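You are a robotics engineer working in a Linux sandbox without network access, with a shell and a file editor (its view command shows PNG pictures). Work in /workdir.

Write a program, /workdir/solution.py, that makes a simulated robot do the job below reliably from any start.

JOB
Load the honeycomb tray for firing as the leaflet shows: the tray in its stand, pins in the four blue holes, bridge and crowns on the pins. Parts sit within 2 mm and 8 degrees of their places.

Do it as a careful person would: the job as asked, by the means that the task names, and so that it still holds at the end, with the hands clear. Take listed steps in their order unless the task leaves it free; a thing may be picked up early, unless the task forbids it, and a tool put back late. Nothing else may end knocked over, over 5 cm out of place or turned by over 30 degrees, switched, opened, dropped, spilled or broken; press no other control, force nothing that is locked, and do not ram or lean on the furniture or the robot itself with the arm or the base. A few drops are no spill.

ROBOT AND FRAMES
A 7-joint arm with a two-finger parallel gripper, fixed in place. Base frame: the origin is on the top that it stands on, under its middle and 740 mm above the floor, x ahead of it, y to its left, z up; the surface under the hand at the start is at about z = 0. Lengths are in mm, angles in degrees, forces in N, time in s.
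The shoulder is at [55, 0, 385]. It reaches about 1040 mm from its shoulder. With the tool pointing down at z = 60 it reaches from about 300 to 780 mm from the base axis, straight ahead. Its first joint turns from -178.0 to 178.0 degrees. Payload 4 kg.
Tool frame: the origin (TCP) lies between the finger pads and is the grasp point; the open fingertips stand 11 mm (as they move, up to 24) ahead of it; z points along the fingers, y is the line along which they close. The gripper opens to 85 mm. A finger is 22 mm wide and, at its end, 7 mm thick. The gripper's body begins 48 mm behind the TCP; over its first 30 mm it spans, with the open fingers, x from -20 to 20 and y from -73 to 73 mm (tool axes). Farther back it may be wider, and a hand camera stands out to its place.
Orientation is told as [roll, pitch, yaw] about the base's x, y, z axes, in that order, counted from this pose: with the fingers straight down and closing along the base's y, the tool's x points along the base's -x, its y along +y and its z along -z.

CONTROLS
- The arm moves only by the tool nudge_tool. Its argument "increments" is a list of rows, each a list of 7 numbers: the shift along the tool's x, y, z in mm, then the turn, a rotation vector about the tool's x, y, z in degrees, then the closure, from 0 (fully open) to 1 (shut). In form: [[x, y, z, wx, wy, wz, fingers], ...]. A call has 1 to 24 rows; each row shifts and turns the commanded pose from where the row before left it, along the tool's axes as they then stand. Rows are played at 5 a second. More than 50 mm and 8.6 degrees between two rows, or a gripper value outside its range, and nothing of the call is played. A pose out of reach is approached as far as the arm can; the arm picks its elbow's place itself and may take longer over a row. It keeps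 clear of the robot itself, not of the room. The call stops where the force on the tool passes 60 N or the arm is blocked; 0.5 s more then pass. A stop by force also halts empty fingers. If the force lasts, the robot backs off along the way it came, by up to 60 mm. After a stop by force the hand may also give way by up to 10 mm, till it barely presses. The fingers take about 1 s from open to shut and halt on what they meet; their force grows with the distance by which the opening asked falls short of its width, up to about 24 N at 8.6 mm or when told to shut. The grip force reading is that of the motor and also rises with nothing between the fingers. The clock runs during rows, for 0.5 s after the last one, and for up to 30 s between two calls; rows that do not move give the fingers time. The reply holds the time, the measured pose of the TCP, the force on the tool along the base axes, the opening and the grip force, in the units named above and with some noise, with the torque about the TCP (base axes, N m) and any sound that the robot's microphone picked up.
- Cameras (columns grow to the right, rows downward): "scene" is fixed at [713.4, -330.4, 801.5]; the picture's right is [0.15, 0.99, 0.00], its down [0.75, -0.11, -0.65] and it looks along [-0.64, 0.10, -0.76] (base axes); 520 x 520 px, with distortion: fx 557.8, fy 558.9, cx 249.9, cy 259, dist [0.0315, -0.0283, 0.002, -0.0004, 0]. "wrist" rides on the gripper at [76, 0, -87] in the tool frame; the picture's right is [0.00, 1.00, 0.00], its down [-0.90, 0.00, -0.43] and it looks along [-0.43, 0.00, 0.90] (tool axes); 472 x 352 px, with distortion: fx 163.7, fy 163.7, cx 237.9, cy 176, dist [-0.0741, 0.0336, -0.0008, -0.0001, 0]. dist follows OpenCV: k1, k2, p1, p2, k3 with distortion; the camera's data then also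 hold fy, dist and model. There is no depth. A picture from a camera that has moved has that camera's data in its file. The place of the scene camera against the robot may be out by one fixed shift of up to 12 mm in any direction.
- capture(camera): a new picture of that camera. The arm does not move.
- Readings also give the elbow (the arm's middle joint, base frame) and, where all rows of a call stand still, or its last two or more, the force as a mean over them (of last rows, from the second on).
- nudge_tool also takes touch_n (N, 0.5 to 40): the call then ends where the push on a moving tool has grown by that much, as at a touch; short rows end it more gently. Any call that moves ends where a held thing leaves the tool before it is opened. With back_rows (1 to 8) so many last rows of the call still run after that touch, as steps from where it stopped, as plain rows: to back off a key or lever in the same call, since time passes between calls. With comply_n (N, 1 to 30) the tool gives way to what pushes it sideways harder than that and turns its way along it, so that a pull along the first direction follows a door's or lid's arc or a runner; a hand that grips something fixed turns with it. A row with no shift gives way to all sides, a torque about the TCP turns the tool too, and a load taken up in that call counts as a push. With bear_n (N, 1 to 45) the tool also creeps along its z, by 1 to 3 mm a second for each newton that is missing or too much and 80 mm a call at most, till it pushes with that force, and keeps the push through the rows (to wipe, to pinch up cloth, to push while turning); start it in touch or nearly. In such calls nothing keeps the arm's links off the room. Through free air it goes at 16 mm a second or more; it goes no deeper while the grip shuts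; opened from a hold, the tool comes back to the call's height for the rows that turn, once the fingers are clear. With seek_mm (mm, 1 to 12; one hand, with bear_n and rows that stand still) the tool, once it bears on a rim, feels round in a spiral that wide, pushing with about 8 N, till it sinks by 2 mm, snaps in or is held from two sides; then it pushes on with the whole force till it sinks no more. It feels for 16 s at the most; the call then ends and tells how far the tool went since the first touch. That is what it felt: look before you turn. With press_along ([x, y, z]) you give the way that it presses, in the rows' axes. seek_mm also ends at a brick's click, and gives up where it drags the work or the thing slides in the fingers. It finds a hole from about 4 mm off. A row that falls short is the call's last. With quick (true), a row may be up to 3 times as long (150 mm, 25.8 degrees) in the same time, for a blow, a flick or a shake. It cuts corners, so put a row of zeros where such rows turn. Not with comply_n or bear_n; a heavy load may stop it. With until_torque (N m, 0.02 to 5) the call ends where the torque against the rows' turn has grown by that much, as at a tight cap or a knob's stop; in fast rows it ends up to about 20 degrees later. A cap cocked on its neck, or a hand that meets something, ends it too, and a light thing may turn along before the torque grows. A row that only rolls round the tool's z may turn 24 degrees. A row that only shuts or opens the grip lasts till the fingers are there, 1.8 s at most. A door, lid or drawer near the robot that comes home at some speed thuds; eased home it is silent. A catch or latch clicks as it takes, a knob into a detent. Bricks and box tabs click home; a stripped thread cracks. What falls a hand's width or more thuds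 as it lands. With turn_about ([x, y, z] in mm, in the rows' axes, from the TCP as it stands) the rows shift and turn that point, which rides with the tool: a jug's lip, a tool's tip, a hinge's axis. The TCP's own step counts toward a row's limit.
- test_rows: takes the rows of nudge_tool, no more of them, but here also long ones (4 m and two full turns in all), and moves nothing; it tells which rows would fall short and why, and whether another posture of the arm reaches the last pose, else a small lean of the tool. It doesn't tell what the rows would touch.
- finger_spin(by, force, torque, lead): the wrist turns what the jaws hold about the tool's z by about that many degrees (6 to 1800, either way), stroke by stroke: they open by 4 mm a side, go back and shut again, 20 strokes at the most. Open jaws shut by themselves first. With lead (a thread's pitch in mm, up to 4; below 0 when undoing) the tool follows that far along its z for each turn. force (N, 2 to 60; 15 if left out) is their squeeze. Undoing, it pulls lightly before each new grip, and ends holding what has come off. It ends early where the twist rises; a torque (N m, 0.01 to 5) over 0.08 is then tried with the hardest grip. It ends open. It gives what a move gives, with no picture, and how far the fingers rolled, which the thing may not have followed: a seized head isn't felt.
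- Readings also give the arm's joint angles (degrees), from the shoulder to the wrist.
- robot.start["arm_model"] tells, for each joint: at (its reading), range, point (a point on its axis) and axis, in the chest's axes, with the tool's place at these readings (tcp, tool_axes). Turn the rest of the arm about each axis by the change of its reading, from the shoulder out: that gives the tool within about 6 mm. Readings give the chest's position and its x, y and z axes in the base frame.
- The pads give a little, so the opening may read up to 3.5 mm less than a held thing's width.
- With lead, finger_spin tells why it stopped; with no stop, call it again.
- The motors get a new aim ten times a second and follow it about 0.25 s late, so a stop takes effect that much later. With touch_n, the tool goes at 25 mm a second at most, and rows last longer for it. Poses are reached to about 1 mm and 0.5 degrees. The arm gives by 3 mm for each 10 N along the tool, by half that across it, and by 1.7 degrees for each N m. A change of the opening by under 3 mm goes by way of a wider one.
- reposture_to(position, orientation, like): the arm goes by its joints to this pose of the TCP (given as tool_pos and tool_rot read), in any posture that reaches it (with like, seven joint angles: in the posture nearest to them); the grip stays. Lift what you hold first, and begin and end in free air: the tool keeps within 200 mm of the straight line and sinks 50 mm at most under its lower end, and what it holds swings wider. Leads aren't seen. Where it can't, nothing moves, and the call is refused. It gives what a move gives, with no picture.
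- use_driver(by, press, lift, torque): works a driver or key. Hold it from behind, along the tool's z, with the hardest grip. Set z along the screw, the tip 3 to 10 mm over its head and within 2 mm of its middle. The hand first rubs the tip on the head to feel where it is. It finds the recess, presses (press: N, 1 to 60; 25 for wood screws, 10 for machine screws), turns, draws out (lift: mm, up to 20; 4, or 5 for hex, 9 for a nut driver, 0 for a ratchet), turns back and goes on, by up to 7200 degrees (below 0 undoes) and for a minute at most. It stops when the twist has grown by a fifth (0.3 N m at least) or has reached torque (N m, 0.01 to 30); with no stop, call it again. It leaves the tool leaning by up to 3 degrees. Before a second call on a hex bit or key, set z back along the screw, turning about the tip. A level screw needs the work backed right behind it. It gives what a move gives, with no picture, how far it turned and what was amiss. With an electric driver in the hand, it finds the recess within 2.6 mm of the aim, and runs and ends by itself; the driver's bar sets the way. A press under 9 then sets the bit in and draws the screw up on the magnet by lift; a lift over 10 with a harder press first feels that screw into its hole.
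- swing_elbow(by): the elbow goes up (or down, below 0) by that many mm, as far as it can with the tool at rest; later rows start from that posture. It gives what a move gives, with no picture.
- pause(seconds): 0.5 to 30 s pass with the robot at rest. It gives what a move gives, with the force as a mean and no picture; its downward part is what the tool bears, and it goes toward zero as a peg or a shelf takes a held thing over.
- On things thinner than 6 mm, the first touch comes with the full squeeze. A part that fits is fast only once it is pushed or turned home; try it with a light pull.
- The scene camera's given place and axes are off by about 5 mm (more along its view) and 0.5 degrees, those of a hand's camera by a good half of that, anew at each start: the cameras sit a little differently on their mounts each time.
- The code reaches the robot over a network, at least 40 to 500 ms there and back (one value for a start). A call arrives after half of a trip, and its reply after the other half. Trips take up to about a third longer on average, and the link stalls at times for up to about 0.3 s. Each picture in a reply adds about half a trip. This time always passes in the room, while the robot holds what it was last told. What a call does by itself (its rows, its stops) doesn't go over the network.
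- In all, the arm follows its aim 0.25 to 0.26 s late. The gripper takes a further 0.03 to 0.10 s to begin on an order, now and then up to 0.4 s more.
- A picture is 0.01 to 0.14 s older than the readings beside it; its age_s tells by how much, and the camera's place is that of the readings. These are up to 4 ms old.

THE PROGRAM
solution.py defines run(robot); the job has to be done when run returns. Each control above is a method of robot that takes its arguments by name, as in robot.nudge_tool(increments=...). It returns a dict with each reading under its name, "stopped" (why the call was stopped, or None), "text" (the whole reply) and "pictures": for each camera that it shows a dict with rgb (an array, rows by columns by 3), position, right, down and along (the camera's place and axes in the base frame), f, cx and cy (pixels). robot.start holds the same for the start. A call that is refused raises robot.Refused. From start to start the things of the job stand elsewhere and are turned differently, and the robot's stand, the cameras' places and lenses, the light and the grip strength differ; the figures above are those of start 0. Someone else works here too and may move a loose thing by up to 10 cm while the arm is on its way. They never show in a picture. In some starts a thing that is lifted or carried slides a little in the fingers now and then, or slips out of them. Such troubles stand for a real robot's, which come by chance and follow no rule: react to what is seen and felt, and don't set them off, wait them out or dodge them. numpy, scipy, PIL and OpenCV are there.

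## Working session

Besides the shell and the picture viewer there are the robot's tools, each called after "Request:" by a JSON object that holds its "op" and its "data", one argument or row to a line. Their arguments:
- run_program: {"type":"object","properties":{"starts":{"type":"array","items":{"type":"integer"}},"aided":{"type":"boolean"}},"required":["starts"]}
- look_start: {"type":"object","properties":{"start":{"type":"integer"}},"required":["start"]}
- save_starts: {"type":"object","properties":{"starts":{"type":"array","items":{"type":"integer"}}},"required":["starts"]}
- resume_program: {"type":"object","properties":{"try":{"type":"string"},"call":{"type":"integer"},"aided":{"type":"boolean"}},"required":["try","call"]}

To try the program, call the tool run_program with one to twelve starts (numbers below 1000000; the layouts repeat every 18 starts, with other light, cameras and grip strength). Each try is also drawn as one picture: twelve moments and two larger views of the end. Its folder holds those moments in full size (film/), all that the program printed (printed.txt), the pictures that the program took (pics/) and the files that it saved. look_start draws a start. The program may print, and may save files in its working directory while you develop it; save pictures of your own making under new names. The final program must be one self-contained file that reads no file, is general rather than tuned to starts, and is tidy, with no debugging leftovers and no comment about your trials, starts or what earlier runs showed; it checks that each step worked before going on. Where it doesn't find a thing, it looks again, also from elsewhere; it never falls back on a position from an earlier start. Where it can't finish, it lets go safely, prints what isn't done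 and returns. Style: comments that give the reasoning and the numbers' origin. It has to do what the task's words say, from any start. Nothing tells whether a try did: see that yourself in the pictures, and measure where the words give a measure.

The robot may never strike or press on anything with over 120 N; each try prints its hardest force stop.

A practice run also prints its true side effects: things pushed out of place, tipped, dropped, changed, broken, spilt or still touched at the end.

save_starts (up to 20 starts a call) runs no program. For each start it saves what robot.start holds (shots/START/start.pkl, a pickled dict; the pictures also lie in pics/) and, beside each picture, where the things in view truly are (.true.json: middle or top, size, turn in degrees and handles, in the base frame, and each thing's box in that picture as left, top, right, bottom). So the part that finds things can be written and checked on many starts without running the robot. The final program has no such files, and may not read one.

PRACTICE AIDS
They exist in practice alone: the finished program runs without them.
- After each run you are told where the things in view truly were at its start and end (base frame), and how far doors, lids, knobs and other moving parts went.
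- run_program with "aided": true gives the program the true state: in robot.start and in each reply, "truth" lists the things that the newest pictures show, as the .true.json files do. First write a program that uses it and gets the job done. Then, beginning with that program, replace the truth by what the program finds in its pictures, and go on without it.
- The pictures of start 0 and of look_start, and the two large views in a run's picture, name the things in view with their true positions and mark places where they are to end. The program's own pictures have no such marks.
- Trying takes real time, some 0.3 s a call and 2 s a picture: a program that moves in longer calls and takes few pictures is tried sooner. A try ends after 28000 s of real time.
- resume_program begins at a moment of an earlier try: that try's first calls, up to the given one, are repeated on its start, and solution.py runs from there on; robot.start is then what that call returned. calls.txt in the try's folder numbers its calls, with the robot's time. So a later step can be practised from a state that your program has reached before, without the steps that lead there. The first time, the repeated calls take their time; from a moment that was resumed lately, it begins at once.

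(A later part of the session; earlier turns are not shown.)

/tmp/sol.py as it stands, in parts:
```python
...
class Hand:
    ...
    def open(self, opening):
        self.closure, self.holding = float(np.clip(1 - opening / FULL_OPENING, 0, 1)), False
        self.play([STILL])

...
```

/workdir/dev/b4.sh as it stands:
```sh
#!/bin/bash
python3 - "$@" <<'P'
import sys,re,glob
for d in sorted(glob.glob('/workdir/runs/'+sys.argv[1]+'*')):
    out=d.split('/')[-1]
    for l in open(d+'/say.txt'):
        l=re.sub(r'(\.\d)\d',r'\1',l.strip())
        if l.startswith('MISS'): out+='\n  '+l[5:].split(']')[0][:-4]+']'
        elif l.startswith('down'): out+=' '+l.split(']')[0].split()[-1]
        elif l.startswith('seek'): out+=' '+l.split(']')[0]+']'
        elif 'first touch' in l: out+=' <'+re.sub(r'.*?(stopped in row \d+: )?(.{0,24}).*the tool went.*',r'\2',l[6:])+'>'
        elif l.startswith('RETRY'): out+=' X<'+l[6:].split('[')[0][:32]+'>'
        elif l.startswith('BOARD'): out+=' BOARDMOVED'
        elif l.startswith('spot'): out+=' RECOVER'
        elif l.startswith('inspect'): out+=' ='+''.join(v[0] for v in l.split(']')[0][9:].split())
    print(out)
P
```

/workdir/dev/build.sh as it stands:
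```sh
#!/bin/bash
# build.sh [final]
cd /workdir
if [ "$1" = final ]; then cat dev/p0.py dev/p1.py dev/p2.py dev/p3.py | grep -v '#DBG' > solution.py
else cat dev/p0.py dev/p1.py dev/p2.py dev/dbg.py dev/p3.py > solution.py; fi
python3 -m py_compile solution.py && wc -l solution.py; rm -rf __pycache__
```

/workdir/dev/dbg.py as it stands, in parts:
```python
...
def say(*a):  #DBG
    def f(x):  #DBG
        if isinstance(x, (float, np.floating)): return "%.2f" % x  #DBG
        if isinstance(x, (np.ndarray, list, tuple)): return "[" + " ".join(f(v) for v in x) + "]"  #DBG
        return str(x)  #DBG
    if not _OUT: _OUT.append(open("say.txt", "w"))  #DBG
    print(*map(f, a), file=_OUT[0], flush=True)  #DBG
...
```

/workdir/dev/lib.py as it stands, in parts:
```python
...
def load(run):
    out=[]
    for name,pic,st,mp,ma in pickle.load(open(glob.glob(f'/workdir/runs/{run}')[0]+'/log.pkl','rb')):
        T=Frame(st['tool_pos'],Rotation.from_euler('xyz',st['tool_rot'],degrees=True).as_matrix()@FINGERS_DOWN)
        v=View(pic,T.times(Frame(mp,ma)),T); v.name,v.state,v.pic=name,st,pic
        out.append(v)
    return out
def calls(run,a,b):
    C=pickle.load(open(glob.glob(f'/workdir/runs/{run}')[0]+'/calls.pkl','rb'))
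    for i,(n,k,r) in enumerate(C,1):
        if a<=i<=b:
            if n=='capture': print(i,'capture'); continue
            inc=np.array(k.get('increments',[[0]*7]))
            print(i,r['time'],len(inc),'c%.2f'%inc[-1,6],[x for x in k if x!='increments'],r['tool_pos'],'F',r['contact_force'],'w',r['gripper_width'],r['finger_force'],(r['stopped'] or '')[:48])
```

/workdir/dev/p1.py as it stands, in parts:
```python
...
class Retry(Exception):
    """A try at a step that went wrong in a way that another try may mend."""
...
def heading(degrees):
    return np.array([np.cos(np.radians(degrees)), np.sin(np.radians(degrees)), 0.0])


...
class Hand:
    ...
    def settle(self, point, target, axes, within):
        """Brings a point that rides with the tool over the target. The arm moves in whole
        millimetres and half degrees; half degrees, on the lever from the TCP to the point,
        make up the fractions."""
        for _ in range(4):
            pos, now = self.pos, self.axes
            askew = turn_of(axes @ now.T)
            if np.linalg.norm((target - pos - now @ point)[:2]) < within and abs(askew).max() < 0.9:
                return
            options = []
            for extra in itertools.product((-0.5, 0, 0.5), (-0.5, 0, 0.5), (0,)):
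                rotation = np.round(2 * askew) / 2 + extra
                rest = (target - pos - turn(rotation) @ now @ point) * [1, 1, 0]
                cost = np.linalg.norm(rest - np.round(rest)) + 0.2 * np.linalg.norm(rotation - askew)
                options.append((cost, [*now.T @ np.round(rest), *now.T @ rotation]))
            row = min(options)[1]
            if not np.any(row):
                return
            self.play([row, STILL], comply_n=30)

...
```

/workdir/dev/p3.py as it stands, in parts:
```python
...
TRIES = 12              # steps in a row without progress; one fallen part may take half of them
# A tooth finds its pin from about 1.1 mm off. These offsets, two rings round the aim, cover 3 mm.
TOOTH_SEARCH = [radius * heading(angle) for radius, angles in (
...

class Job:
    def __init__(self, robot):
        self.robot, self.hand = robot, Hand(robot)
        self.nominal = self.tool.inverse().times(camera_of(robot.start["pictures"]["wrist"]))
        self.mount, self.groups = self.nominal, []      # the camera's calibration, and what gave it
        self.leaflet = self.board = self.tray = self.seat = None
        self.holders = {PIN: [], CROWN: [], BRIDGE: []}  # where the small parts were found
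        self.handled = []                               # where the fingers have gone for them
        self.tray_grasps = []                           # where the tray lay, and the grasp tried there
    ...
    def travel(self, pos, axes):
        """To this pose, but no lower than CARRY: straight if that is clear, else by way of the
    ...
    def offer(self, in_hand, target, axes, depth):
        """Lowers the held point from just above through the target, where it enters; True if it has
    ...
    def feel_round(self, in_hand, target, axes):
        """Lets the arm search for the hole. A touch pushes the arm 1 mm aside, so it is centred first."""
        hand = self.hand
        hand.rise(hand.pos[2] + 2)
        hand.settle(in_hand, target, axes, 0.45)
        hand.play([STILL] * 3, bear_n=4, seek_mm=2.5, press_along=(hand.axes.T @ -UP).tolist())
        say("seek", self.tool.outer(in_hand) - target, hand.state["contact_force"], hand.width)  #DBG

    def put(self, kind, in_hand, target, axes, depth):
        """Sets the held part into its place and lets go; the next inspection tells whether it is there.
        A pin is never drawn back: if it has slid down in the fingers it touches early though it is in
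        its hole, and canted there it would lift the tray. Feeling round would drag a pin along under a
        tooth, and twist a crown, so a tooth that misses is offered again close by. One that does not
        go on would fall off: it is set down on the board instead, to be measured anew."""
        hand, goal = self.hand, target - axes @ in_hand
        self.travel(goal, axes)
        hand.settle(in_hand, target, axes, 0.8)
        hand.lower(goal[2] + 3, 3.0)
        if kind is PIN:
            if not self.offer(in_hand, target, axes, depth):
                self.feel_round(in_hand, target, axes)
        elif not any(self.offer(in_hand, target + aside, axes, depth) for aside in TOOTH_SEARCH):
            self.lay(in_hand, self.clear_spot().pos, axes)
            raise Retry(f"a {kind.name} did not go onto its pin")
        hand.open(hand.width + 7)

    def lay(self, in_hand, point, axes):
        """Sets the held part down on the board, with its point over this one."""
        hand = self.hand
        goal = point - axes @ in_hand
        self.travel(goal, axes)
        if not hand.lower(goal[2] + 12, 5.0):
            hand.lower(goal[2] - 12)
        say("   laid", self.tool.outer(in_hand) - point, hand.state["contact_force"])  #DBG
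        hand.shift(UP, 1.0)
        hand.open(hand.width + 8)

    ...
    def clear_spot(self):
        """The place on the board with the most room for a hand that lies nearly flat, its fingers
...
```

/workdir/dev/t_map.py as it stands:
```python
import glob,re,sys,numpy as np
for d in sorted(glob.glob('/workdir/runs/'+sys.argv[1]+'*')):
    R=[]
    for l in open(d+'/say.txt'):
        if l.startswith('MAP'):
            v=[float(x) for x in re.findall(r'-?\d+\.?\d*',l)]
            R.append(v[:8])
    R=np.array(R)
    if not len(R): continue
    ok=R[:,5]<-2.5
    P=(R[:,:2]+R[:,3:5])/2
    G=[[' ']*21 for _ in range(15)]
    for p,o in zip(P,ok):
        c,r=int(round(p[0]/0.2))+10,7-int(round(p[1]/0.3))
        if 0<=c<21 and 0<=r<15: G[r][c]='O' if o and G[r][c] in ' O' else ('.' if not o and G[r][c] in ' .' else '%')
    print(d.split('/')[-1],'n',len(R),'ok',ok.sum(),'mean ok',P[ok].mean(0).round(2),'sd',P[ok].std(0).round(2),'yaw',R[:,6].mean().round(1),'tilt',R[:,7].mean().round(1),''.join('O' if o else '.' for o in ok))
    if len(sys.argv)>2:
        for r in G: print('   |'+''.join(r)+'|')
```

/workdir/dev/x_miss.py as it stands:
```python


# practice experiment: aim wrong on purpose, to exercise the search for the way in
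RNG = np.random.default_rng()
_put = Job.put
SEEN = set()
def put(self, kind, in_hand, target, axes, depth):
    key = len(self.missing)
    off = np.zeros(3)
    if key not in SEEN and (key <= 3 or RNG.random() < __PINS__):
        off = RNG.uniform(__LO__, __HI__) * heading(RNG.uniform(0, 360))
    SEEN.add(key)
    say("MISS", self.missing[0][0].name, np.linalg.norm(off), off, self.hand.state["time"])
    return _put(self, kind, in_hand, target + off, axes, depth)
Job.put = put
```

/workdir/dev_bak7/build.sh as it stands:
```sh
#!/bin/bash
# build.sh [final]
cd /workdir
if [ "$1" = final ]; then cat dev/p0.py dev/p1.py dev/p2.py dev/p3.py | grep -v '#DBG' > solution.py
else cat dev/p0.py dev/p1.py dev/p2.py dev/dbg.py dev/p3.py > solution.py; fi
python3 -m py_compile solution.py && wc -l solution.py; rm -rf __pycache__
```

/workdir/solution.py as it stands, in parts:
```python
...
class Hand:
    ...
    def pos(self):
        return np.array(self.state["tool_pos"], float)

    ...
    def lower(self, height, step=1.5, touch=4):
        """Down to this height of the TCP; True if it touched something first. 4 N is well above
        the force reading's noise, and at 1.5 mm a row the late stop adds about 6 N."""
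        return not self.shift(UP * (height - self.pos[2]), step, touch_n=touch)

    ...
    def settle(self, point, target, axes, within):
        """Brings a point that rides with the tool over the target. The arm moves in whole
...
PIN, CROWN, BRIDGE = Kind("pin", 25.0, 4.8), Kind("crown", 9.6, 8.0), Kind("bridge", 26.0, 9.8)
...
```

Request:
{"op": "run_program", "data": {
  "starts": [41,46,142,47],
  "aided": true
}}

```text
start 41: the program ran to its end; ended at 582 s after 412 calls; force stops 0; side effects: none; picture: runs/068_start41/film.png
truly, at the start (base frame, mm): honeycomb tray middle [26.0, -378.0, 7.0], turned 66.0 degrees; firing pin middle [226.0, -452.0, 20.0], turned -45.0 degrees; firing pin middle [204.0, -430.0, 20.0], turned -45.0 degrees; firing pin middle [181.0, -407.0, 20.0], turned -45.0 degrees; firing pin middle [249.0, -475.0, 20.0], turned -45.0 degrees; unglazed crown middle [57.0, -283.0, 19.0], turned 135.0 degrees; unglazed crown middle [29.0, -254.0, 19.0], turned 135.0 degrees; porcelain bridge middle [85.0, -226.0, 19.0], turned 135.0 degrees; steel tray stand middle [145.0, -322.0, 16.0], turned 135.0 degrees; firing board middle [145.0, -322.0, 10.0], turned 135.0 degrees; folded teal shirt middle [470.0, -652.0, 29.0], turned 136.0 degrees; folded teal shirt middle [467.0, -659.0, 9.0], turned 134.0 degrees
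truly, at the end (base frame, mm): honeycomb tray middle [145.0, -321.0, 29.0], turned 135.0 degrees; firing pin middle [146.0, -300.0, 40.0], turned -45.0 degrees; firing pin middle [166.0, -321.0, 40.0], turned -45.0 degrees; unglazed crown middle [57.0, -283.0, 19.0], turned 135.0 degrees; unglazed crown middle [29.0, -254.0, 19.0], turned 135.0 degrees; porcelain bridge middle [135.0, -332.0, 51.0], turned 135.0 degrees; steel tray stand middle [145.0, -322.0, 16.0], turned 135.0 degrees; firing board middle [145.0, -322.0, 10.0], turned 135.0 degrees; leaflet middle [-63.0, -513.0, 133.0], turned 138.0 degrees
Stopped: mapped. Not in place: bridge, crown, crown.

start 46: the program ran to its end; ended at 755 s after 491 calls; force stops 0; side effects: none; picture: runs/068_start46/film.png
truly, at the start (base frame, mm): honeycomb tray middle [325.0, -257.0, 7.0], turned -12.0 degrees; firing pin middle [226.0, -452.0, 20.0], turned -45.0 degrees; firing pin middle [204.0, -430.0, 20.0], turned -45.0 degrees; firing pin middle [249.0, -475.0, 20.0], turned -45.0 degrees; unglazed crown middle [57.0, -283.0, 19.0], turned 135.0 degrees; porcelain bridge middle [85.0, -226.0, 19.0], turned 135.0 degrees
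truly, at the end (base frame, mm): honeycomb tray middle [145.0, -321.0, 29.0], turned 135.0 degrees; unglazed crown middle [57.0, -283.0, 19.0], turned 135.0 degrees; porcelain bridge middle [134.0, -332.0, 51.0], turned 135.0 degrees; steel tray stand middle [145.0, -322.0, 16.0], turned 135.0 degrees; firing board middle [145.0, -322.0, 10.0], turned 135.0 degrees; leaflet middle [-58.0, -527.0, 133.0], turned 134.0 degrees
A step failed: the tray does not sit in the pocket.
Stopped: mapped. Not in place: bridge, crown, crown.

start 142: the program ran to its end; ended at 701 s after 446 calls; force stops 0; side effects: none; picture: runs/068_start142/film.png
truly, at the start (base frame, mm): honeycomb tray middle [314.0, -420.0, 13.0], turned -74.0 degrees; firing pin middle [226.0, -453.0, 20.0], turned -45.0 degrees; firing pin middle [204.0, -430.0, 20.0], turned -45.0 degrees; firing pin middle [181.0, -407.0, 20.0], turned -45.0 degrees; firing pin middle [249.0, -475.0, 20.0], turned -45.0 degrees; unglazed crown middle [57.0, -283.0, 19.0], turned 135.0 degrees; unglazed crown middle [28.0, -254.0, 19.0], turned 135.0 degrees; porcelain bridge middle [85.0, -226.0, 19.0], turned 135.0 degrees
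truly, at the end (base frame, mm): honeycomb tray middle [145.0, -322.0, 29.0], turned 135.0 degrees; firing pin middle [145.0, -301.0, 40.0], turned -45.0 degrees; firing pin middle [166.0, -322.0, 40.0], turned -45.0 degrees; unglazed crown middle [57.0, -283.0, 19.0], turned 135.0 degrees; unglazed crown middle [28.0, -254.0, 19.0], turned 135.0 degrees; porcelain bridge middle [135.0, -332.0, 51.0], turned 136.0 degrees; steel tray stand middle [145.0, -322.0, 16.0], turned 135.0 degrees; firing board middle [145.0, -322.0, 10.0], turned 135.0 degrees; leaflet middle [-50.0, -523.0, 133.0], turned 141.0 degrees
Stopped: mapped. Not in place: bridge, crown, crown.

start 47: the program ran to its end; ended at 627 s after 461 calls; force stops 0; side effects: none; picture: runs/068_start47/film.png
truly, at the start (base frame, mm): honeycomb tray middle [182.0, -480.0, 11.0], turned 63.0 degrees; firing pin middle [226.0, -453.0, 20.0], turned -45.0 degrees; firing pin middle [204.0, -430.0, 20.0], turned -45.0 degrees; firing pin middle [181.0, -407.0, 20.0], turned -45.0 degrees; firing pin middle [249.0, -475.0, 20.0], turned -45.0 degrees; unglazed crown middle [57.0, -283.0, 19.0], turned 135.0 degrees; unglazed crown middle [28.0, -254.0, 19.0], turned 135.0 degrees; porcelain bridge middle [85.0, -226.0, 19.0], turned 135.0 degrees; folded teal shirt middle [470.0, -652.0, 29.0], turned 136.0 degrees; folded teal shirt middle [467.0, -659.0, 9.0], turned 134.0 degrees; steel tray stand middle [145.0, -322.0, 16.0], turned 135.0 degrees; firing board middle [145.0, -322.0, 10.0], turned 135.0 degrees
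truly, at the end (base frame, mm): honeycomb tray middle [145.0, -322.0, 29.0], turned 135.0 degrees; firing pin middle [146.0, -301.0, 40.0], turned -45.0 degrees; firing pin middle [141.0, -339.0, 40.0], turned -46.0 degrees; firing pin middle [166.0, -322.0, 40.0], turned -45.0 degrees; unglazed crown middle [57.0, -283.0, 19.0], turned 135.0 degrees; unglazed crown middle [28.0, -254.0, 19.0], turned 135.0 degrees; porcelain bridge middle [135.0, -333.0, 51.0], turned 135.0 degrees; steel tray stand middle [145.0, -322.0, 16.0], turned 135.0 degrees; firing board middle [145.0, -322.0, 10.0], turned 135.0 degrees; leaflet middle [-90.0, -453.0, 133.0], turned 128.0 degrees
Stopped: mapped. Not in place: bridge, crown, crown.
```

```bash
cd /workdir && python3 dev/t_map.py 068 map
```

```text
068_start142 n 70 ok 18 mean ok [-0.96  0.13] sd [0.5  0.59] yaw 135.0 tilt 1.9 ....OOO.O..O.O......O......OO...O......O.......OOO..O...O....O..O.....
   |                     |
   |       .       .     |
   |      . .. .         |
   |  . %..  . .   .     |
   |   O   .O. . ....    |
   |   O   O         .   |
   |  .O        ..       |
   |O OO              .  |
   |      O .  O  .      |
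   |.           ..  .    |
   |      OO      .  .   |
   |           .  ..     |
   |      . . .     .    |
   |                     |
   |                     |
068_start41 n 70 ok 14 mean ok [0.09 0.21] sd [0.49 0.45] yaw 135.0 tilt 1.5 .........OO..OO.................O...O..O.O......OO.O..O..........O..O.
   |         .           |
   |     .   ...         |
   |     .  .            |
   |      .     ... .    |
   |           O . . .   |
   |  ..  OO    O.O...   |
   |  ..     OO O  O     |
   |        O  O  ..   . |
   |. .     .  O   . ..  |
   |..  ..    OO   .     |
   |  . .  .    .   .    |
   |  ... . . .          |
   |     . .             |
   |       .             |
   |                     |
068_start46 n 70 ok 30 mean ok [-0.3  -0.25] sd [0.56 0.6 ] yaw 135.0 tilt 0.6 .O.O.O...O...O...OOOO.O..O..OO..O.O....O...OOO..OO..O....OO...O.OOOOO.
   |                     |
   |   . .  .      .     |
   |                     |
   |  ..    .       .    |
   |    .  O%  %         |
   |  .      O O O  .    |
   |        O O .  O    .|
   |      O    O ...    .|
   | ..    O  O  O . .   |
   |.   %OO  O  O     .. |
   |     .OOO.    .      |
   |    . O  O  %. .     |
   |  .                  |
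   |       . .           |
   |                     |
068_start47 n 70 ok 19 mean ok [-0.26  0.65] sd [0.46 0.48] yaw 135.0 tilt 0.7 ...O.........O..OO..........O....O...OO......OO.......O....OO...OOOOOO
   |                     |
   |       ....          |
   |    ..    O     .    |
   |    .   O O  .       |
   |  O    OO OO.     .  |
   |      O O  .     ..  |
   |    .   OO O ...  . .|
   |   .. O   OOO  .     |
   |.                    |
   |     . . .   .       |
   |    ...   ..         |
   |   .  ..  ..         |
   |       .. .  .       |
   |         .  .        |
   |            .        |
```

```bash
cd /workdir && python3 - <<'P'
import numpy as np,glob,re
rng=np.random.default_rng(0)
h=lambda a:np.array([np.cos(np.radians(a)),np.sin(np.radians(a))])
old=np.array([r*h(a) for r,A in ((0,[0]),(1.3,[0,180,120,300,240,60]),(2.4,range(15,360,45))) for a in A])
pats={'old':old}
for c,n in ((0.55,28),(0.45,36),(0.4,40)): pats[f'c{c} n{n}']=np.array([c*np.sqrt(k)*h(137.5*k) for k in range(n)])
for name,P in pats.items():
    out=[]
    for r in (0.6,0.8,1.0):
        for sd in (0.45,1.0):
            aim=rng.normal(0,sd,(20000,1,2)); d=np.linalg.norm(P+aim+rng.normal(0,0.3,(20000,len(P),2)),axis=2)<r
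            out.append('%.1f%%/%.1f'%(100*(1-d.any(1).mean()),d.argmax(1)[d.any(1)].mean()+1))
    print(name,out)
v=[np.hypot(*map(float,re.findall(r'-?\d+\.\d+',l)[:2])) for f in glob.glob('runs/06[4-7]*/say.txt') for l in open(f) if l.startswith('over')]
print(len(v),np.percentile(v,[50,75,90,95,99]).round(2))
P
```

```text
old ['32.8%/2.0', '38.5%/4.5', '8.8%/1.9', '13.3%/4.2', '1.0%/1.5', '3.0%/3.6']
c0.55 n28 ['13.1%/2.3', '18.4%/6.6', '1.4%/1.8', '3.3%/5.6', '0.0%/1.4', '0.6%/4.3']
c0.45 n36 ['5.6%/2.6', '8.8%/8.3', '0.2%/1.8', '1.6%/6.7', '0.0%/1.4', '0.5%/5.0']
c0.4 n40 ['2.5%/2.8', '6.3%/9.5', '0.0%/1.9', '1.6%/7.3', '0.0%/1.4', '0.7%/5.5']
250 [0.3  0.39 0.45 0.73 1.05]
```

```bash
cd /workdir && python3 - <<'P'
s=open('dev/p3.py').read()
a=s.index("# A tooth finds its pin from about"); b=s.index("class Job:")
s=s[:a]+'''# A tooth finds its pins from about 0.9 mm off. These offsets from the aim, a sunflower's spiral with
# 0.8 mm between neighbours, cover 3 mm with room for the arm's own error.
TOOTH_SEARCH = [0.45 * np.sqrt(number) * heading(137.5 * number) for number in range(36)]


'''+s[b:]
s=s.replace('raise Retry(f"a {kind.name} did not go onto its pin")','raise Retry(f"a {kind.name} did not go onto its place")')
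open('dev/p3.py','w').write(s)
s=open('dev/p1.py').read()
assert s.count("        for _ in range(4):\n            pos, now")==1
s=s.replace("        for _ in range(4):\n            pos, now","        for _ in range(6):\n            pos, now")
open('dev/p1.py','w').write(s)
P
bash dev/build.sh && sed "s/__PINS__/0.5/;s/__LO__/0.6/;s/__HI__/2.2/" dev/x_miss.py >> solution.py
```

```text
1656 solution.py
```

Request:
{"op": "run_program", "data": {
  "starts": [41,46,142,47,50,48],
  "aided": true
}}

```text
start 41: the program ran to its end; ended at 434 s after 288 calls; force stops 0; side effects: none; picture: runs/069_start41/film.png
truly, at the start (base frame, mm): honeycomb tray middle [26.0, -378.0, 7.0], turned 66.0 degrees; firing pin middle [226.0, -452.0, 20.0], turned -45.0 degrees; firing pin middle [204.0, -430.0, 20.0], turned -45.0 degrees; firing pin middle [181.0, -407.0, 20.0], turned -45.0 degrees; firing pin middle [249.0, -475.0, 20.0], turned -45.0 degrees; unglazed crown middle [57.0, -283.0, 19.0], turned 135.0 degrees; unglazed crown middle [29.0, -254.0, 19.0], turned 135.0 degrees; porcelain bridge middle [85.0, -226.0, 19.0], turned 135.0 degrees; steel tray stand middle [145.0, -322.0, 16.0], turned 135.0 degrees; firing board middle [145.0, -322.0, 10.0], turned 135.0 degrees; folded teal shirt middle [470.0, -652.0, 29.0], turned 136.0 degrees; folded teal shirt middle [467.0, -659.0, 9.0], turned 134.0 degrees
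truly, at the end (base frame, mm): honeycomb tray middle [146.0, -322.0, 29.0], turned 135.0 degrees; unglazed crown middle [146.0, -301.0, 51.0], turned 134.0 degrees; unglazed crown middle [167.0, -322.0, 51.0], turned 133.0 degrees; porcelain bridge middle [135.0, -332.0, 51.0], turned 135.0 degrees; steel tray stand middle [145.0, -322.0, 16.0], turned 135.0 degrees; firing board middle [145.0, -322.0, 10.0], turned 135.0 degrees; leaflet middle [-63.0, -513.0, 133.0], turned 138.0 degrees

start 46: the program ran to its end; ended at 531 s after 324 calls; force stops 0; side effects: none; picture: runs/069_start46/film.png
truly, at the start (base frame, mm): honeycomb tray middle [325.0, -257.0, 7.0], turned -12.0 degrees; firing pin middle [226.0, -452.0, 20.0], turned -45.0 degrees; firing pin middle [204.0, -430.0, 20.0], turned -45.0 degrees; firing pin middle [249.0, -475.0, 20.0], turned -45.0 degrees; unglazed crown middle [57.0, -283.0, 19.0], turned 135.0 degrees; porcelain bridge middle [85.0, -226.0, 19.0], turned 135.0 degrees
truly, at the end (base frame, mm): honeycomb tray middle [145.0, -322.0, 29.0], turned 136.0 degrees; unglazed crown middle [145.0, -301.0, 51.0], turned 135.0 degrees; unglazed crown middle [166.0, -321.0, 51.0], turned 135.0 degrees; porcelain bridge middle [134.0, -333.0, 51.0], turned 136.0 degrees; steel tray stand middle [145.0, -322.0, 16.0], turned 135.0 degrees; firing board middle [145.0, -322.0, 10.0], turned 135.0 degrees; leaflet middle [-58.0, -527.0, 133.0], turned 134.0 degrees
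A step failed: it slipped out of the fingers.

start 142: the program ran to its end; ended at 492 s after 289 calls; force stops 0; side effects: none; picture: runs/069_start142/film.png
truly, at the start (base frame, mm): honeycomb tray middle [314.0, -420.0, 13.0], turned -74.0 degrees; firing pin middle [226.0, -453.0, 20.0], turned -45.0 degrees; firing pin middle [204.0, -430.0, 20.0], turned -45.0 degrees; firing pin middle [181.0, -407.0, 20.0], turned -45.0 degrees; firing pin middle [249.0, -475.0, 20.0], turned -45.0 degrees; unglazed crown middle [57.0, -283.0, 19.0], turned 135.0 degrees; unglazed crown middle [28.0, -254.0, 19.0], turned 135.0 degrees; porcelain bridge middle [85.0, -226.0, 19.0], turned 135.0 degrees
truly, at the end (base frame, mm): honeycomb tray middle [145.0, -321.0, 29.0], turned 135.0 degrees; unglazed crown middle [146.0, -300.0, 51.0], turned 134.0 degrees; unglazed crown middle [166.0, -321.0, 51.0], turned 134.0 degrees; porcelain bridge middle [134.0, -332.0, 51.0], turned 135.0 degrees; steel tray stand middle [145.0, -322.0, 16.0], turned 135.0 degrees; firing board middle [145.0, -322.0, 10.0], turned 135.0 degrees; leaflet middle [-50.0, -523.0, 133.0], turned 141.0 degrees
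A step failed: it slipped out of the fingers.

start 47: the program ran to its end; ended at 360 s after 231 calls; force stops 0; side effects: none; picture: runs/069_start47/film.png
truly, at the start (base frame, mm): honeycomb tray middle [182.0, -480.0, 11.0], turned 63.0 degrees; firing pin middle [226.0, -453.0, 20.0], turned -45.0 degrees; firing pin middle [204.0, -430.0, 20.0], turned -45.0 degrees; firing pin middle [181.0, -407.0, 20.0], turned -45.0 degrees; firing pin middle [249.0, -475.0, 20.0], turned -45.0 degrees; unglazed crown middle [57.0, -283.0, 19.0], turned 135.0 degrees; unglazed crown middle [28.0, -254.0, 19.0], turned 135.0 degrees; porcelain bridge middle [85.0, -226.0, 19.0], turned 135.0 degrees; folded teal shirt middle [470.0, -652.0, 29.0], turned 136.0 degrees; folded teal shirt middle [467.0, -659.0, 9.0], turned 134.0 degrees; steel tray stand middle [145.0, -322.0, 16.0], turned 135.0 degrees; firing board middle [145.0, -322.0, 10.0], turned 135.0 degrees
truly, at the end (base frame, mm): honeycomb tray middle [146.0, -322.0, 29.0], turned 135.0 degrees; firing pin middle [141.0, -339.0, 40.0], turned -45.0 degrees; firing pin middle [167.0, -322.0, 40.0], turned -45.0 degrees; unglazed crown middle [146.0, -301.0, 51.0], turned 135.0 degrees; unglazed crown middle [167.0, -322.0, 51.0], turned 135.0 degrees; porcelain bridge middle [135.0, -333.0, 51.0], turned 135.0 degrees; steel tray stand middle [145.0, -322.0, 16.0], turned 135.0 degrees; firing board middle [145.0, -322.0, 10.0], turned 135.0 degrees; leaflet middle [-90.0, -453.0, 133.0], turned 128.0 degrees

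start 50: the program ran to its end; ended at 530 s after 314 calls; force stops 0; side effects: none; picture: runs/069_start50/film.png
truly, at the start (base frame, mm): honeycomb tray middle [322.0, -314.0, 7.0], turned 106.0 degrees; firing pin middle [226.0, -452.0, 20.0], turned -45.0 degrees; firing pin middle [204.0, -430.0, 20.0], turned -45.0 degrees; firing pin middle [181.0, -407.0, 20.0], turned -45.0 degrees; firing pin middle [249.0, -475.0, 20.0], turned -45.0 degrees; unglazed crown middle [57.0, -283.0, 19.0], turned 135.0 degrees; unglazed crown middle [29.0, -254.0, 19.0], turned 135.0 degrees; porcelain bridge middle [85.0, -226.0, 19.0], turned 135.0 degrees; steel tray stand middle [145.0, -322.0, 16.0], turned 135.0 degrees; folded teal shirt middle [470.0, -652.0, 29.0], turned 136.0 degrees; firing board middle [145.0, -322.0, 10.0], turned 135.0 degrees; folded teal shirt middle [467.0, -659.0, 9.0], turned 134.0 degrees
truly, at the end (base frame, mm): honeycomb tray middle [147.0, -322.0, 29.0], turned 138.0 degrees; unglazed crown middle [146.0, -301.0, 51.0], turned 138.0 degrees; unglazed crown middle [169.0, -321.0, 51.0], turned 137.0 degrees; porcelain bridge middle [137.0, -333.0, 51.0], turned 138.0 degrees; steel tray stand middle [147.0, -322.0, 16.0], turned 138.0 degrees; firing board middle [145.0, -322.0, 10.0], turned 135.0 degrees; leaflet middle [-20.0, -547.0, 133.0], turned 135.0 degrees

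start 48: the program ran to its end; ended at 451 s after 308 calls; force stops 0; side effects: none; picture: runs/069_start48/film.png
truly, at the start (base frame, mm): honeycomb tray middle [315.0, -470.0, 10.0], turned 30.0 degrees; firing pin middle [226.0, -452.0, 20.0], turned -45.0 degrees; unglazed crown middle [57.0, -283.0, 19.0], turned 135.0 degrees; unglazed crown middle [29.0, -254.0, 19.0], turned 135.0 degrees; porcelain bridge middle [85.0, -226.0, 19.0], turned 135.0 degrees
truly, at the end (base frame, mm): honeycomb tray middle [145.0, -322.0, 29.0], turned 135.0 degrees; unglazed crown middle [146.0, -300.0, 51.0], turned 134.0 degrees; unglazed crown middle [167.0, -322.0, 51.0], turned 135.0 degrees; porcelain bridge middle [134.0, -332.0, 51.0], turned 134.0 degrees; steel tray stand middle [145.0, -322.0, 16.0], turned 135.0 degrees; firing board middle [145.0, -322.0, 10.0], turned 135.0 degrees; leaflet middle [-115.0, -450.0, 133.0], turned 144.0 degrees
```

```bash
cd /workdir && bash dev/b4.sh 069 | cut -c1-230
```

```text
069_start142 X<it slipped out of the fingers > =0000
  pin 0.0 [0.0 0.0] -7.8 =1000
  pin 1.4 [1.3 0.2] -7.5 =1100
  pin 0.9 [0.9 0.0] -7.6 =1110
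  pin 1.6 [0.2 1.6] 0.1 <it sank and bears again,> seek [-1.3 -1.2 -7.9] =1111
  bridge 0.9 [-0.4 0.8] -0.4 -0.4 -5.8 =2211
  crown 1.8 [1.1 -1.4] -0.4 -0.2 -0.3 -0.3 -0.5 -0.4 -5.7 =2221
  crown 0.7 [-0.7 0.0] -5.8 =2222
069_start41 =0000
  pin 1.5 [0.6 1.3] -0.1 <topped in row 3: it sank> seek [-1.7 -0.5 -7.9] =1000
  pin 0.8 [0.4 -0.7] -8.0 =1100
  pin 0.0 [0.0 0.0] -8.0 =1110
  pin 0.0 [0.0 0.0] -7.8 =1111
  bridge 1.1 [1.0 0.2] -0.4 -6.0 =2211
  crown 1.7 [-1.7 0.3] -0.5 -0.6 -0.5 -0.8 -0.4 -1.0 -0.5 -0.5 -0.7 -0.4 -0.6 -0.7 -0.5 -6.2 =2221
  crown 1.6 [-1.6 -0.2] -0.5 -0.6 -0.5 -6.2 =2222
069_start46 =0000
  pin 0.8 [0.7 0.3] 10.3 <topped in row 3: the hel> X<it slipped out of the fingers > =1000
  pin 1.9 [-1.5 -1.3] -0.0 <it sank and bears again,> seek [0.7 0.5 -8.1] =1100
  pin 0.0 [0.0 0.0] -8.2 =1110
  pin 0.0 [0.0 0.0] -7.8 =1111
  bridge 2.0 [0.2 -2.0] -0.7 -0.5 -0.4 -0.6 -0.2 -0.5 -1.1 -0.4 -0.5 -0.5 -0.5 -0.3 -0.6 -0.5 -6.2 =2211
  crown 2.1 [-0.8 -1.9] -0.8 -0.6 -0.9 -0.8 -0.6 -0.7 -0.7 -0.6 -0.8 -0.8 -0.8 -6.2 =2221
  crown 0.9 [-0.6 0.6] -6.3 =2222
069_start47 =0000
  pin 0.0 [0.0 0.0] -8.6 =1000
  pin 0.7 [-0.0 -0.7] -8.6 =1100
  pin 1.5 [-1.1 1.0] -0.2 <it sank and bears again,> seek [0.6 -0.3 -8.5] =1110
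  pin 2.2 [1.5 -1.5] -0.5 <it sank and bears again,> seek [-1.0 1.4 -8.6] =1111
  bridge 1.4 [-0.8 -1.1] -1.0 -0.9 -1.0 -6.3 =2211
  crown 0.6 [0.2 -0.6] -6.7 =2221
  crown 0.7 [0.7 0.0] -6.6 =2222
069_start48 =0000
  pin 0.8 [0.0 0.8] -7.9 =1000
  pin 0.0 [0.0 0.0] -8.0 =1100
  pin 0.0 [0.0 0.0] -8.0 =1110
  pin 1.1 [-1.1 0.2] -8.0 =1111
  bridge 1.8 [0.3 -1.7] -0.7 -0.6 -0.5 -0.7 -0.5 -0.6 -0.8 -0.5 -0.9 -0.5 -0.8 -0.7 -0.6 -0.7 -1.0 -0.8 -0.6 -0.5 -0.8 -6.4 =2211
  crown 1.3 [1.0 0.8] -0.8 -6.4 =2221
  crown 0.9 [0.1 0.9] -0.5 -6.1 =2222
069_start50 =0000
  pin 0.8 [0.7 0.4] -7.9 =1000
  pin 1.4 [1.0 -1.0] 0.2 <it sank and bears again,> seek [1.4 -0.6 -7.9] =1100
  pin 1.0 [-1.0 -0.0] 9.8 <it sank and bears again,> seek [1.1 0.2 1.9] =1110
  pin 0.0 [0.0 0.0] -7.9 =1111
  bridge 2.0 [2.0 -0.1] -0.6 -0.6 -0.5 -0.5 -0.7 -0.5 -0.5 -0.9 -0.5 -0.5 -0.4 -0.5 -0.7 -0.6 -0.6 -0.7 -0.6 -6.1 =2211
  crown 0.6 [0.4 -0.4] -6.3 =2221
  crown 1.7 [1.2 -1.2] -0.6 -6.2 =2222
```

```bash
cd /workdir && grep -n "inspect\|seek\|BOARD\|  !\|seated" runs/069_start50/say.txt | cut -c1-170; python3 - <<'P'
import pickle
C=pickle.load(open('runs/069_start50/calls.pkl','rb'))
last=None
for i,(n,k,r) in enumerate(C):
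    T=[(list(t['centre']),t['yaw']) for t in r.get('truth') or [] if 'stand' in t['name']]
    if T and T!=last: print(i,n,{a:b for a,b in k.items() if a!='increments'},T,r.get('contact_force'),(r.get('stopped') or '')[:60]); last=T
P
```

```text
10:seated? None 0.22
23:seated? [-0.25 0.43 -0.06] 0.21
24:inspect [0.00 0.00 0.00 0.00] [0.26 0.04 0.00] -0.10 0.10
30:inspect [1.00 0.00 0.00 0.00] [0.52 -0.57 0.00] -0.28 0.10
36:  ! 110 stopped in row 3: it sank and bears again, or is held from two sides the tool went since the first touch: [1.3, -1.3, 0.0]
37:seek [1.48 -0.67 -7.94] [-0.40 -0.60 0.10] 5.10
38:inspect [1.00 1.00 0.00 0.00] [-1.30 -1.10 0.00] 2.53 0.12
44:  ! 133 stopped in row 3: it sank and bears again, or is held from two sides the tool went since the first touch: [1.1, 0.5, -7.7]
45:seek [1.18 0.29 1.96] [-0.40 0.10 1.10] 4.00
46:inspect [1.00 1.00 1.00 0.00] [-0.98 -1.44 0.00] 2.75 0.11
52:inspect [1.00 1.00 1.00 1.00] [-1.19 -1.63 0.00] 3.08 0.13
92:inspect [2.00 2.00 1.00 1.00] [-0.88 -1.48 0.00] 2.98 0.17
98:inspect [2.00 2.00 2.00 1.00] [-1.21 -1.77 0.00] 3.04 0.19
106:inspect [2.00 2.00 2.00 2.00] [-1.04 -1.51 0.00] 3.22 0.28
0 nudge_tool {} [([145.0, -322.0, 16.0], 135.0)] [-0.2, 0.8, 0.0] 
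109 nudge_tool {'bear_n': 4, 'seek_mm': 2.5, 'press_along': [-0.001745328365898309, 0.0034906460986589448, 0.9999923845803574]} [([147.0, -322.0, 16.0], 138.0)] [-0.4, -0.6, 0.1] stopped in row 3: it sank and bears again, or is held from t
```

```bash
cd /workdir && python3 - <<'P'
import glob,re,numpy as np
num=lambda l:[float(x) for x in re.findall(r'-?\d+\.\d+',l)]
W=[]
for f in sorted(glob.glob('runs/0[2-6]*/say.txt')):
    L=[l for l in open(f) if l.startswith(('down','seek','inspect','RETRY','MISS'))]
    for i,l in enumerate(L):
        if l.startswith('down'):
            v=num(l)
            if len(v)<7 or v[6]>6.5: continue
            if v[2]<-6.5: W.append(v[6]); continue
            nxt=L[i+1] if i+1<len(L) else ''
            if abs(v[2])<1.0 and v[6]>4.4: continue
            if -6.5<v[2]<-3.5 and not nxt.startswith('seek'): continue
            print(f.split('/')[1][:14],'h',v[2],'w',v[6],'->',('seek %s'%num(nxt)[:3]) if nxt.startswith('seek') else nxt[:38].strip())
print(len(W),'widths of pins that went in',np.percentile(W,[0,1,5,50,100]))
P
```

```text
022_start49 h -2.77 w 5.4 -> inspect [1.00 1.00 0.00 0.00] [-0.35 -
024_start59 h -2.96 w 5.3 -> inspect [1.00 1.00 0.00 0.00] [0.23 -0
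027_start77 h 2.84 w 3.5 -> down [0.53 -0.12 2.94] [-1.00 0.10 0.3
027_start77 h 2.94 w 3.5 -> seek [-1.06, 0.3, 5.34]
038_start145 h -2.99 w 4.9 -> inspect [1.00 1.00 1.00 0.00] [0.01 0.
040_start130 h 8.43 w 4.7 -> down [0.07 -1.30 8.43] [-0.30 -0.20 1.
040_start130 h 8.43 w 4.7 -> seek [-2.14, -1.16, 8.23]
040_start135 h -3.05 w 5.2 -> inspect [1.00 1.00 0.00 0.00] [0.21 -0
042_start141 h -3.1 w 5.2 -> inspect [1.00 1.00 0.00 0.00] [-0.16 -
042_start144 h 12.21 w 4.9 -> down [0.46 -0.40 12.21] [-0.30 -0.30 0
042_start144 h 12.21 w 4.9 -> seek [3.23, -0.54, 11.81]
044_start137 h 4.3 w 3.8 -> down [-0.18 -0.26 4.30] [0.30 0.50 -0.
044_start137 h 4.3 w 3.8 -> RETRY it slipped out of the fingers [1
046_start85 h -3.46 w 5.1 -> inspect [1.00 1.00 1.00 0.00] [-0.58 -
050_start171 h 3.91 w 3.6 -> down [-0.46 0.43 3.91] [-1.00 0.00 1.3
050_start171 h 3.91 w 3.6 -> RETRY it slipped out of the fingers [1
054_start184 h 4.28 w 3.6 -> RETRY it slipped out of the fingers [1
054_start184 h -1.74 w 4.9 -> seek [-1.36, -1.07, -7.84]
055_start52 h -4.29 w 4.9 -> seek [-0.33, 1.04, -8.08]
055_start53 h 0.01 w 4.4 -> seek [-1.69, -0.49, -7.99]
066_start50 h 3.65 w 3.7 -> seek [-1.32, -0.33, 5.46]
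067_start50 h 2.97 w 3.6 -> seek [-0.55, 2.29, 4.86]
069_start46 h 10.39 w 3.6 -> RETRY it slipped out of the fingers [1
069_start50 h 9.86 w 4.0 -> seek [1.18, 0.29, 1.96]
399 widths of pins that went in [4.4 4.5 4.6 4.8 5.3]
```

```bash
cd /workdir && python3 - <<'P'
s=open('dev/p3.py').read()
a=s.index("    def put(self"); b=s.index("    def lay(self")
s=s[:a]+'''    def put(self, kind, in_hand, target, axes, depth):
        """Sets the held part into its place and lets go; the next inspection tells whether it is there."""
        hand, goal = self.hand, target - axes @ in_hand
        self.travel(goal, axes)
        hand.settle(in_hand, target, axes, 0.8)
        hand.lower(goal[2] + 3, 3.0)
        if kind is PIN:
            # A pin is never drawn back, for canted in its hole it would lift the tray. If the fingers
            # hold it by its thin top, it has slid down by 9 mm or more and reaches that much deeper.
            self.offer(in_hand, target, axes, depth)
            slid = 9.0 if hand.width < PIN.width - 0.6 else 0.0
            if hand.pos[2] - slid > goal[2] - 2:
                self.feel_round(in_hand, target, axes)
        elif not any(self.offer(in_hand, target + aside, axes, depth) for aside in TOOTH_SEARCH):
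            # Feeling round would drag a pin along under a tooth, and twist a crown, so a tooth is only
            # offered again close by. One that does not go on would fall off; it is set down instead.
            self.lay(in_hand, self.clear_spot().pos, axes)
            raise Retry(f"a {kind.name} did not go onto its place")
        hand.open(hand.width + 7)

'''+s[b:]
open('dev/p3.py','w').write(s)
P
bash dev/build.sh final && awk 'length>120' solution.py | wc -l && grep -c "DBG\|say(" solution.py; python3 - <<'P'
import ast,re,collections
src=open('/workdir/solution.py').read(); t=ast.parse(src)
defs=[n.name for n in ast.walk(t) if isinstance(n,(ast.FunctionDef,ast.ClassDef))]
defs+=[x.id for n in t.body if isinstance(n,ast.Assign) for tt in n.targets for x in ast.walk(tt) if isinstance(x,ast.Name)]
print('unused',[d for d in defs if len(re.findall(r'\b'+d+r'\b',src))<2])
print(re.findall(r'open\(.*?\)|pickle|truth|import .*',src)[:8])
P
cp solution.py final_v6.py; mkdir -p dev_bak10; cp dev/p*.py dev_bak10/
```

```text
1591 solution.py
0
0
unused []
['import collections', 'import contextlib', 'import itertools', 'import cv2', 'import numpy as np', 'import least_squares', 'import Rotation', 'open(self, opening)']
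```

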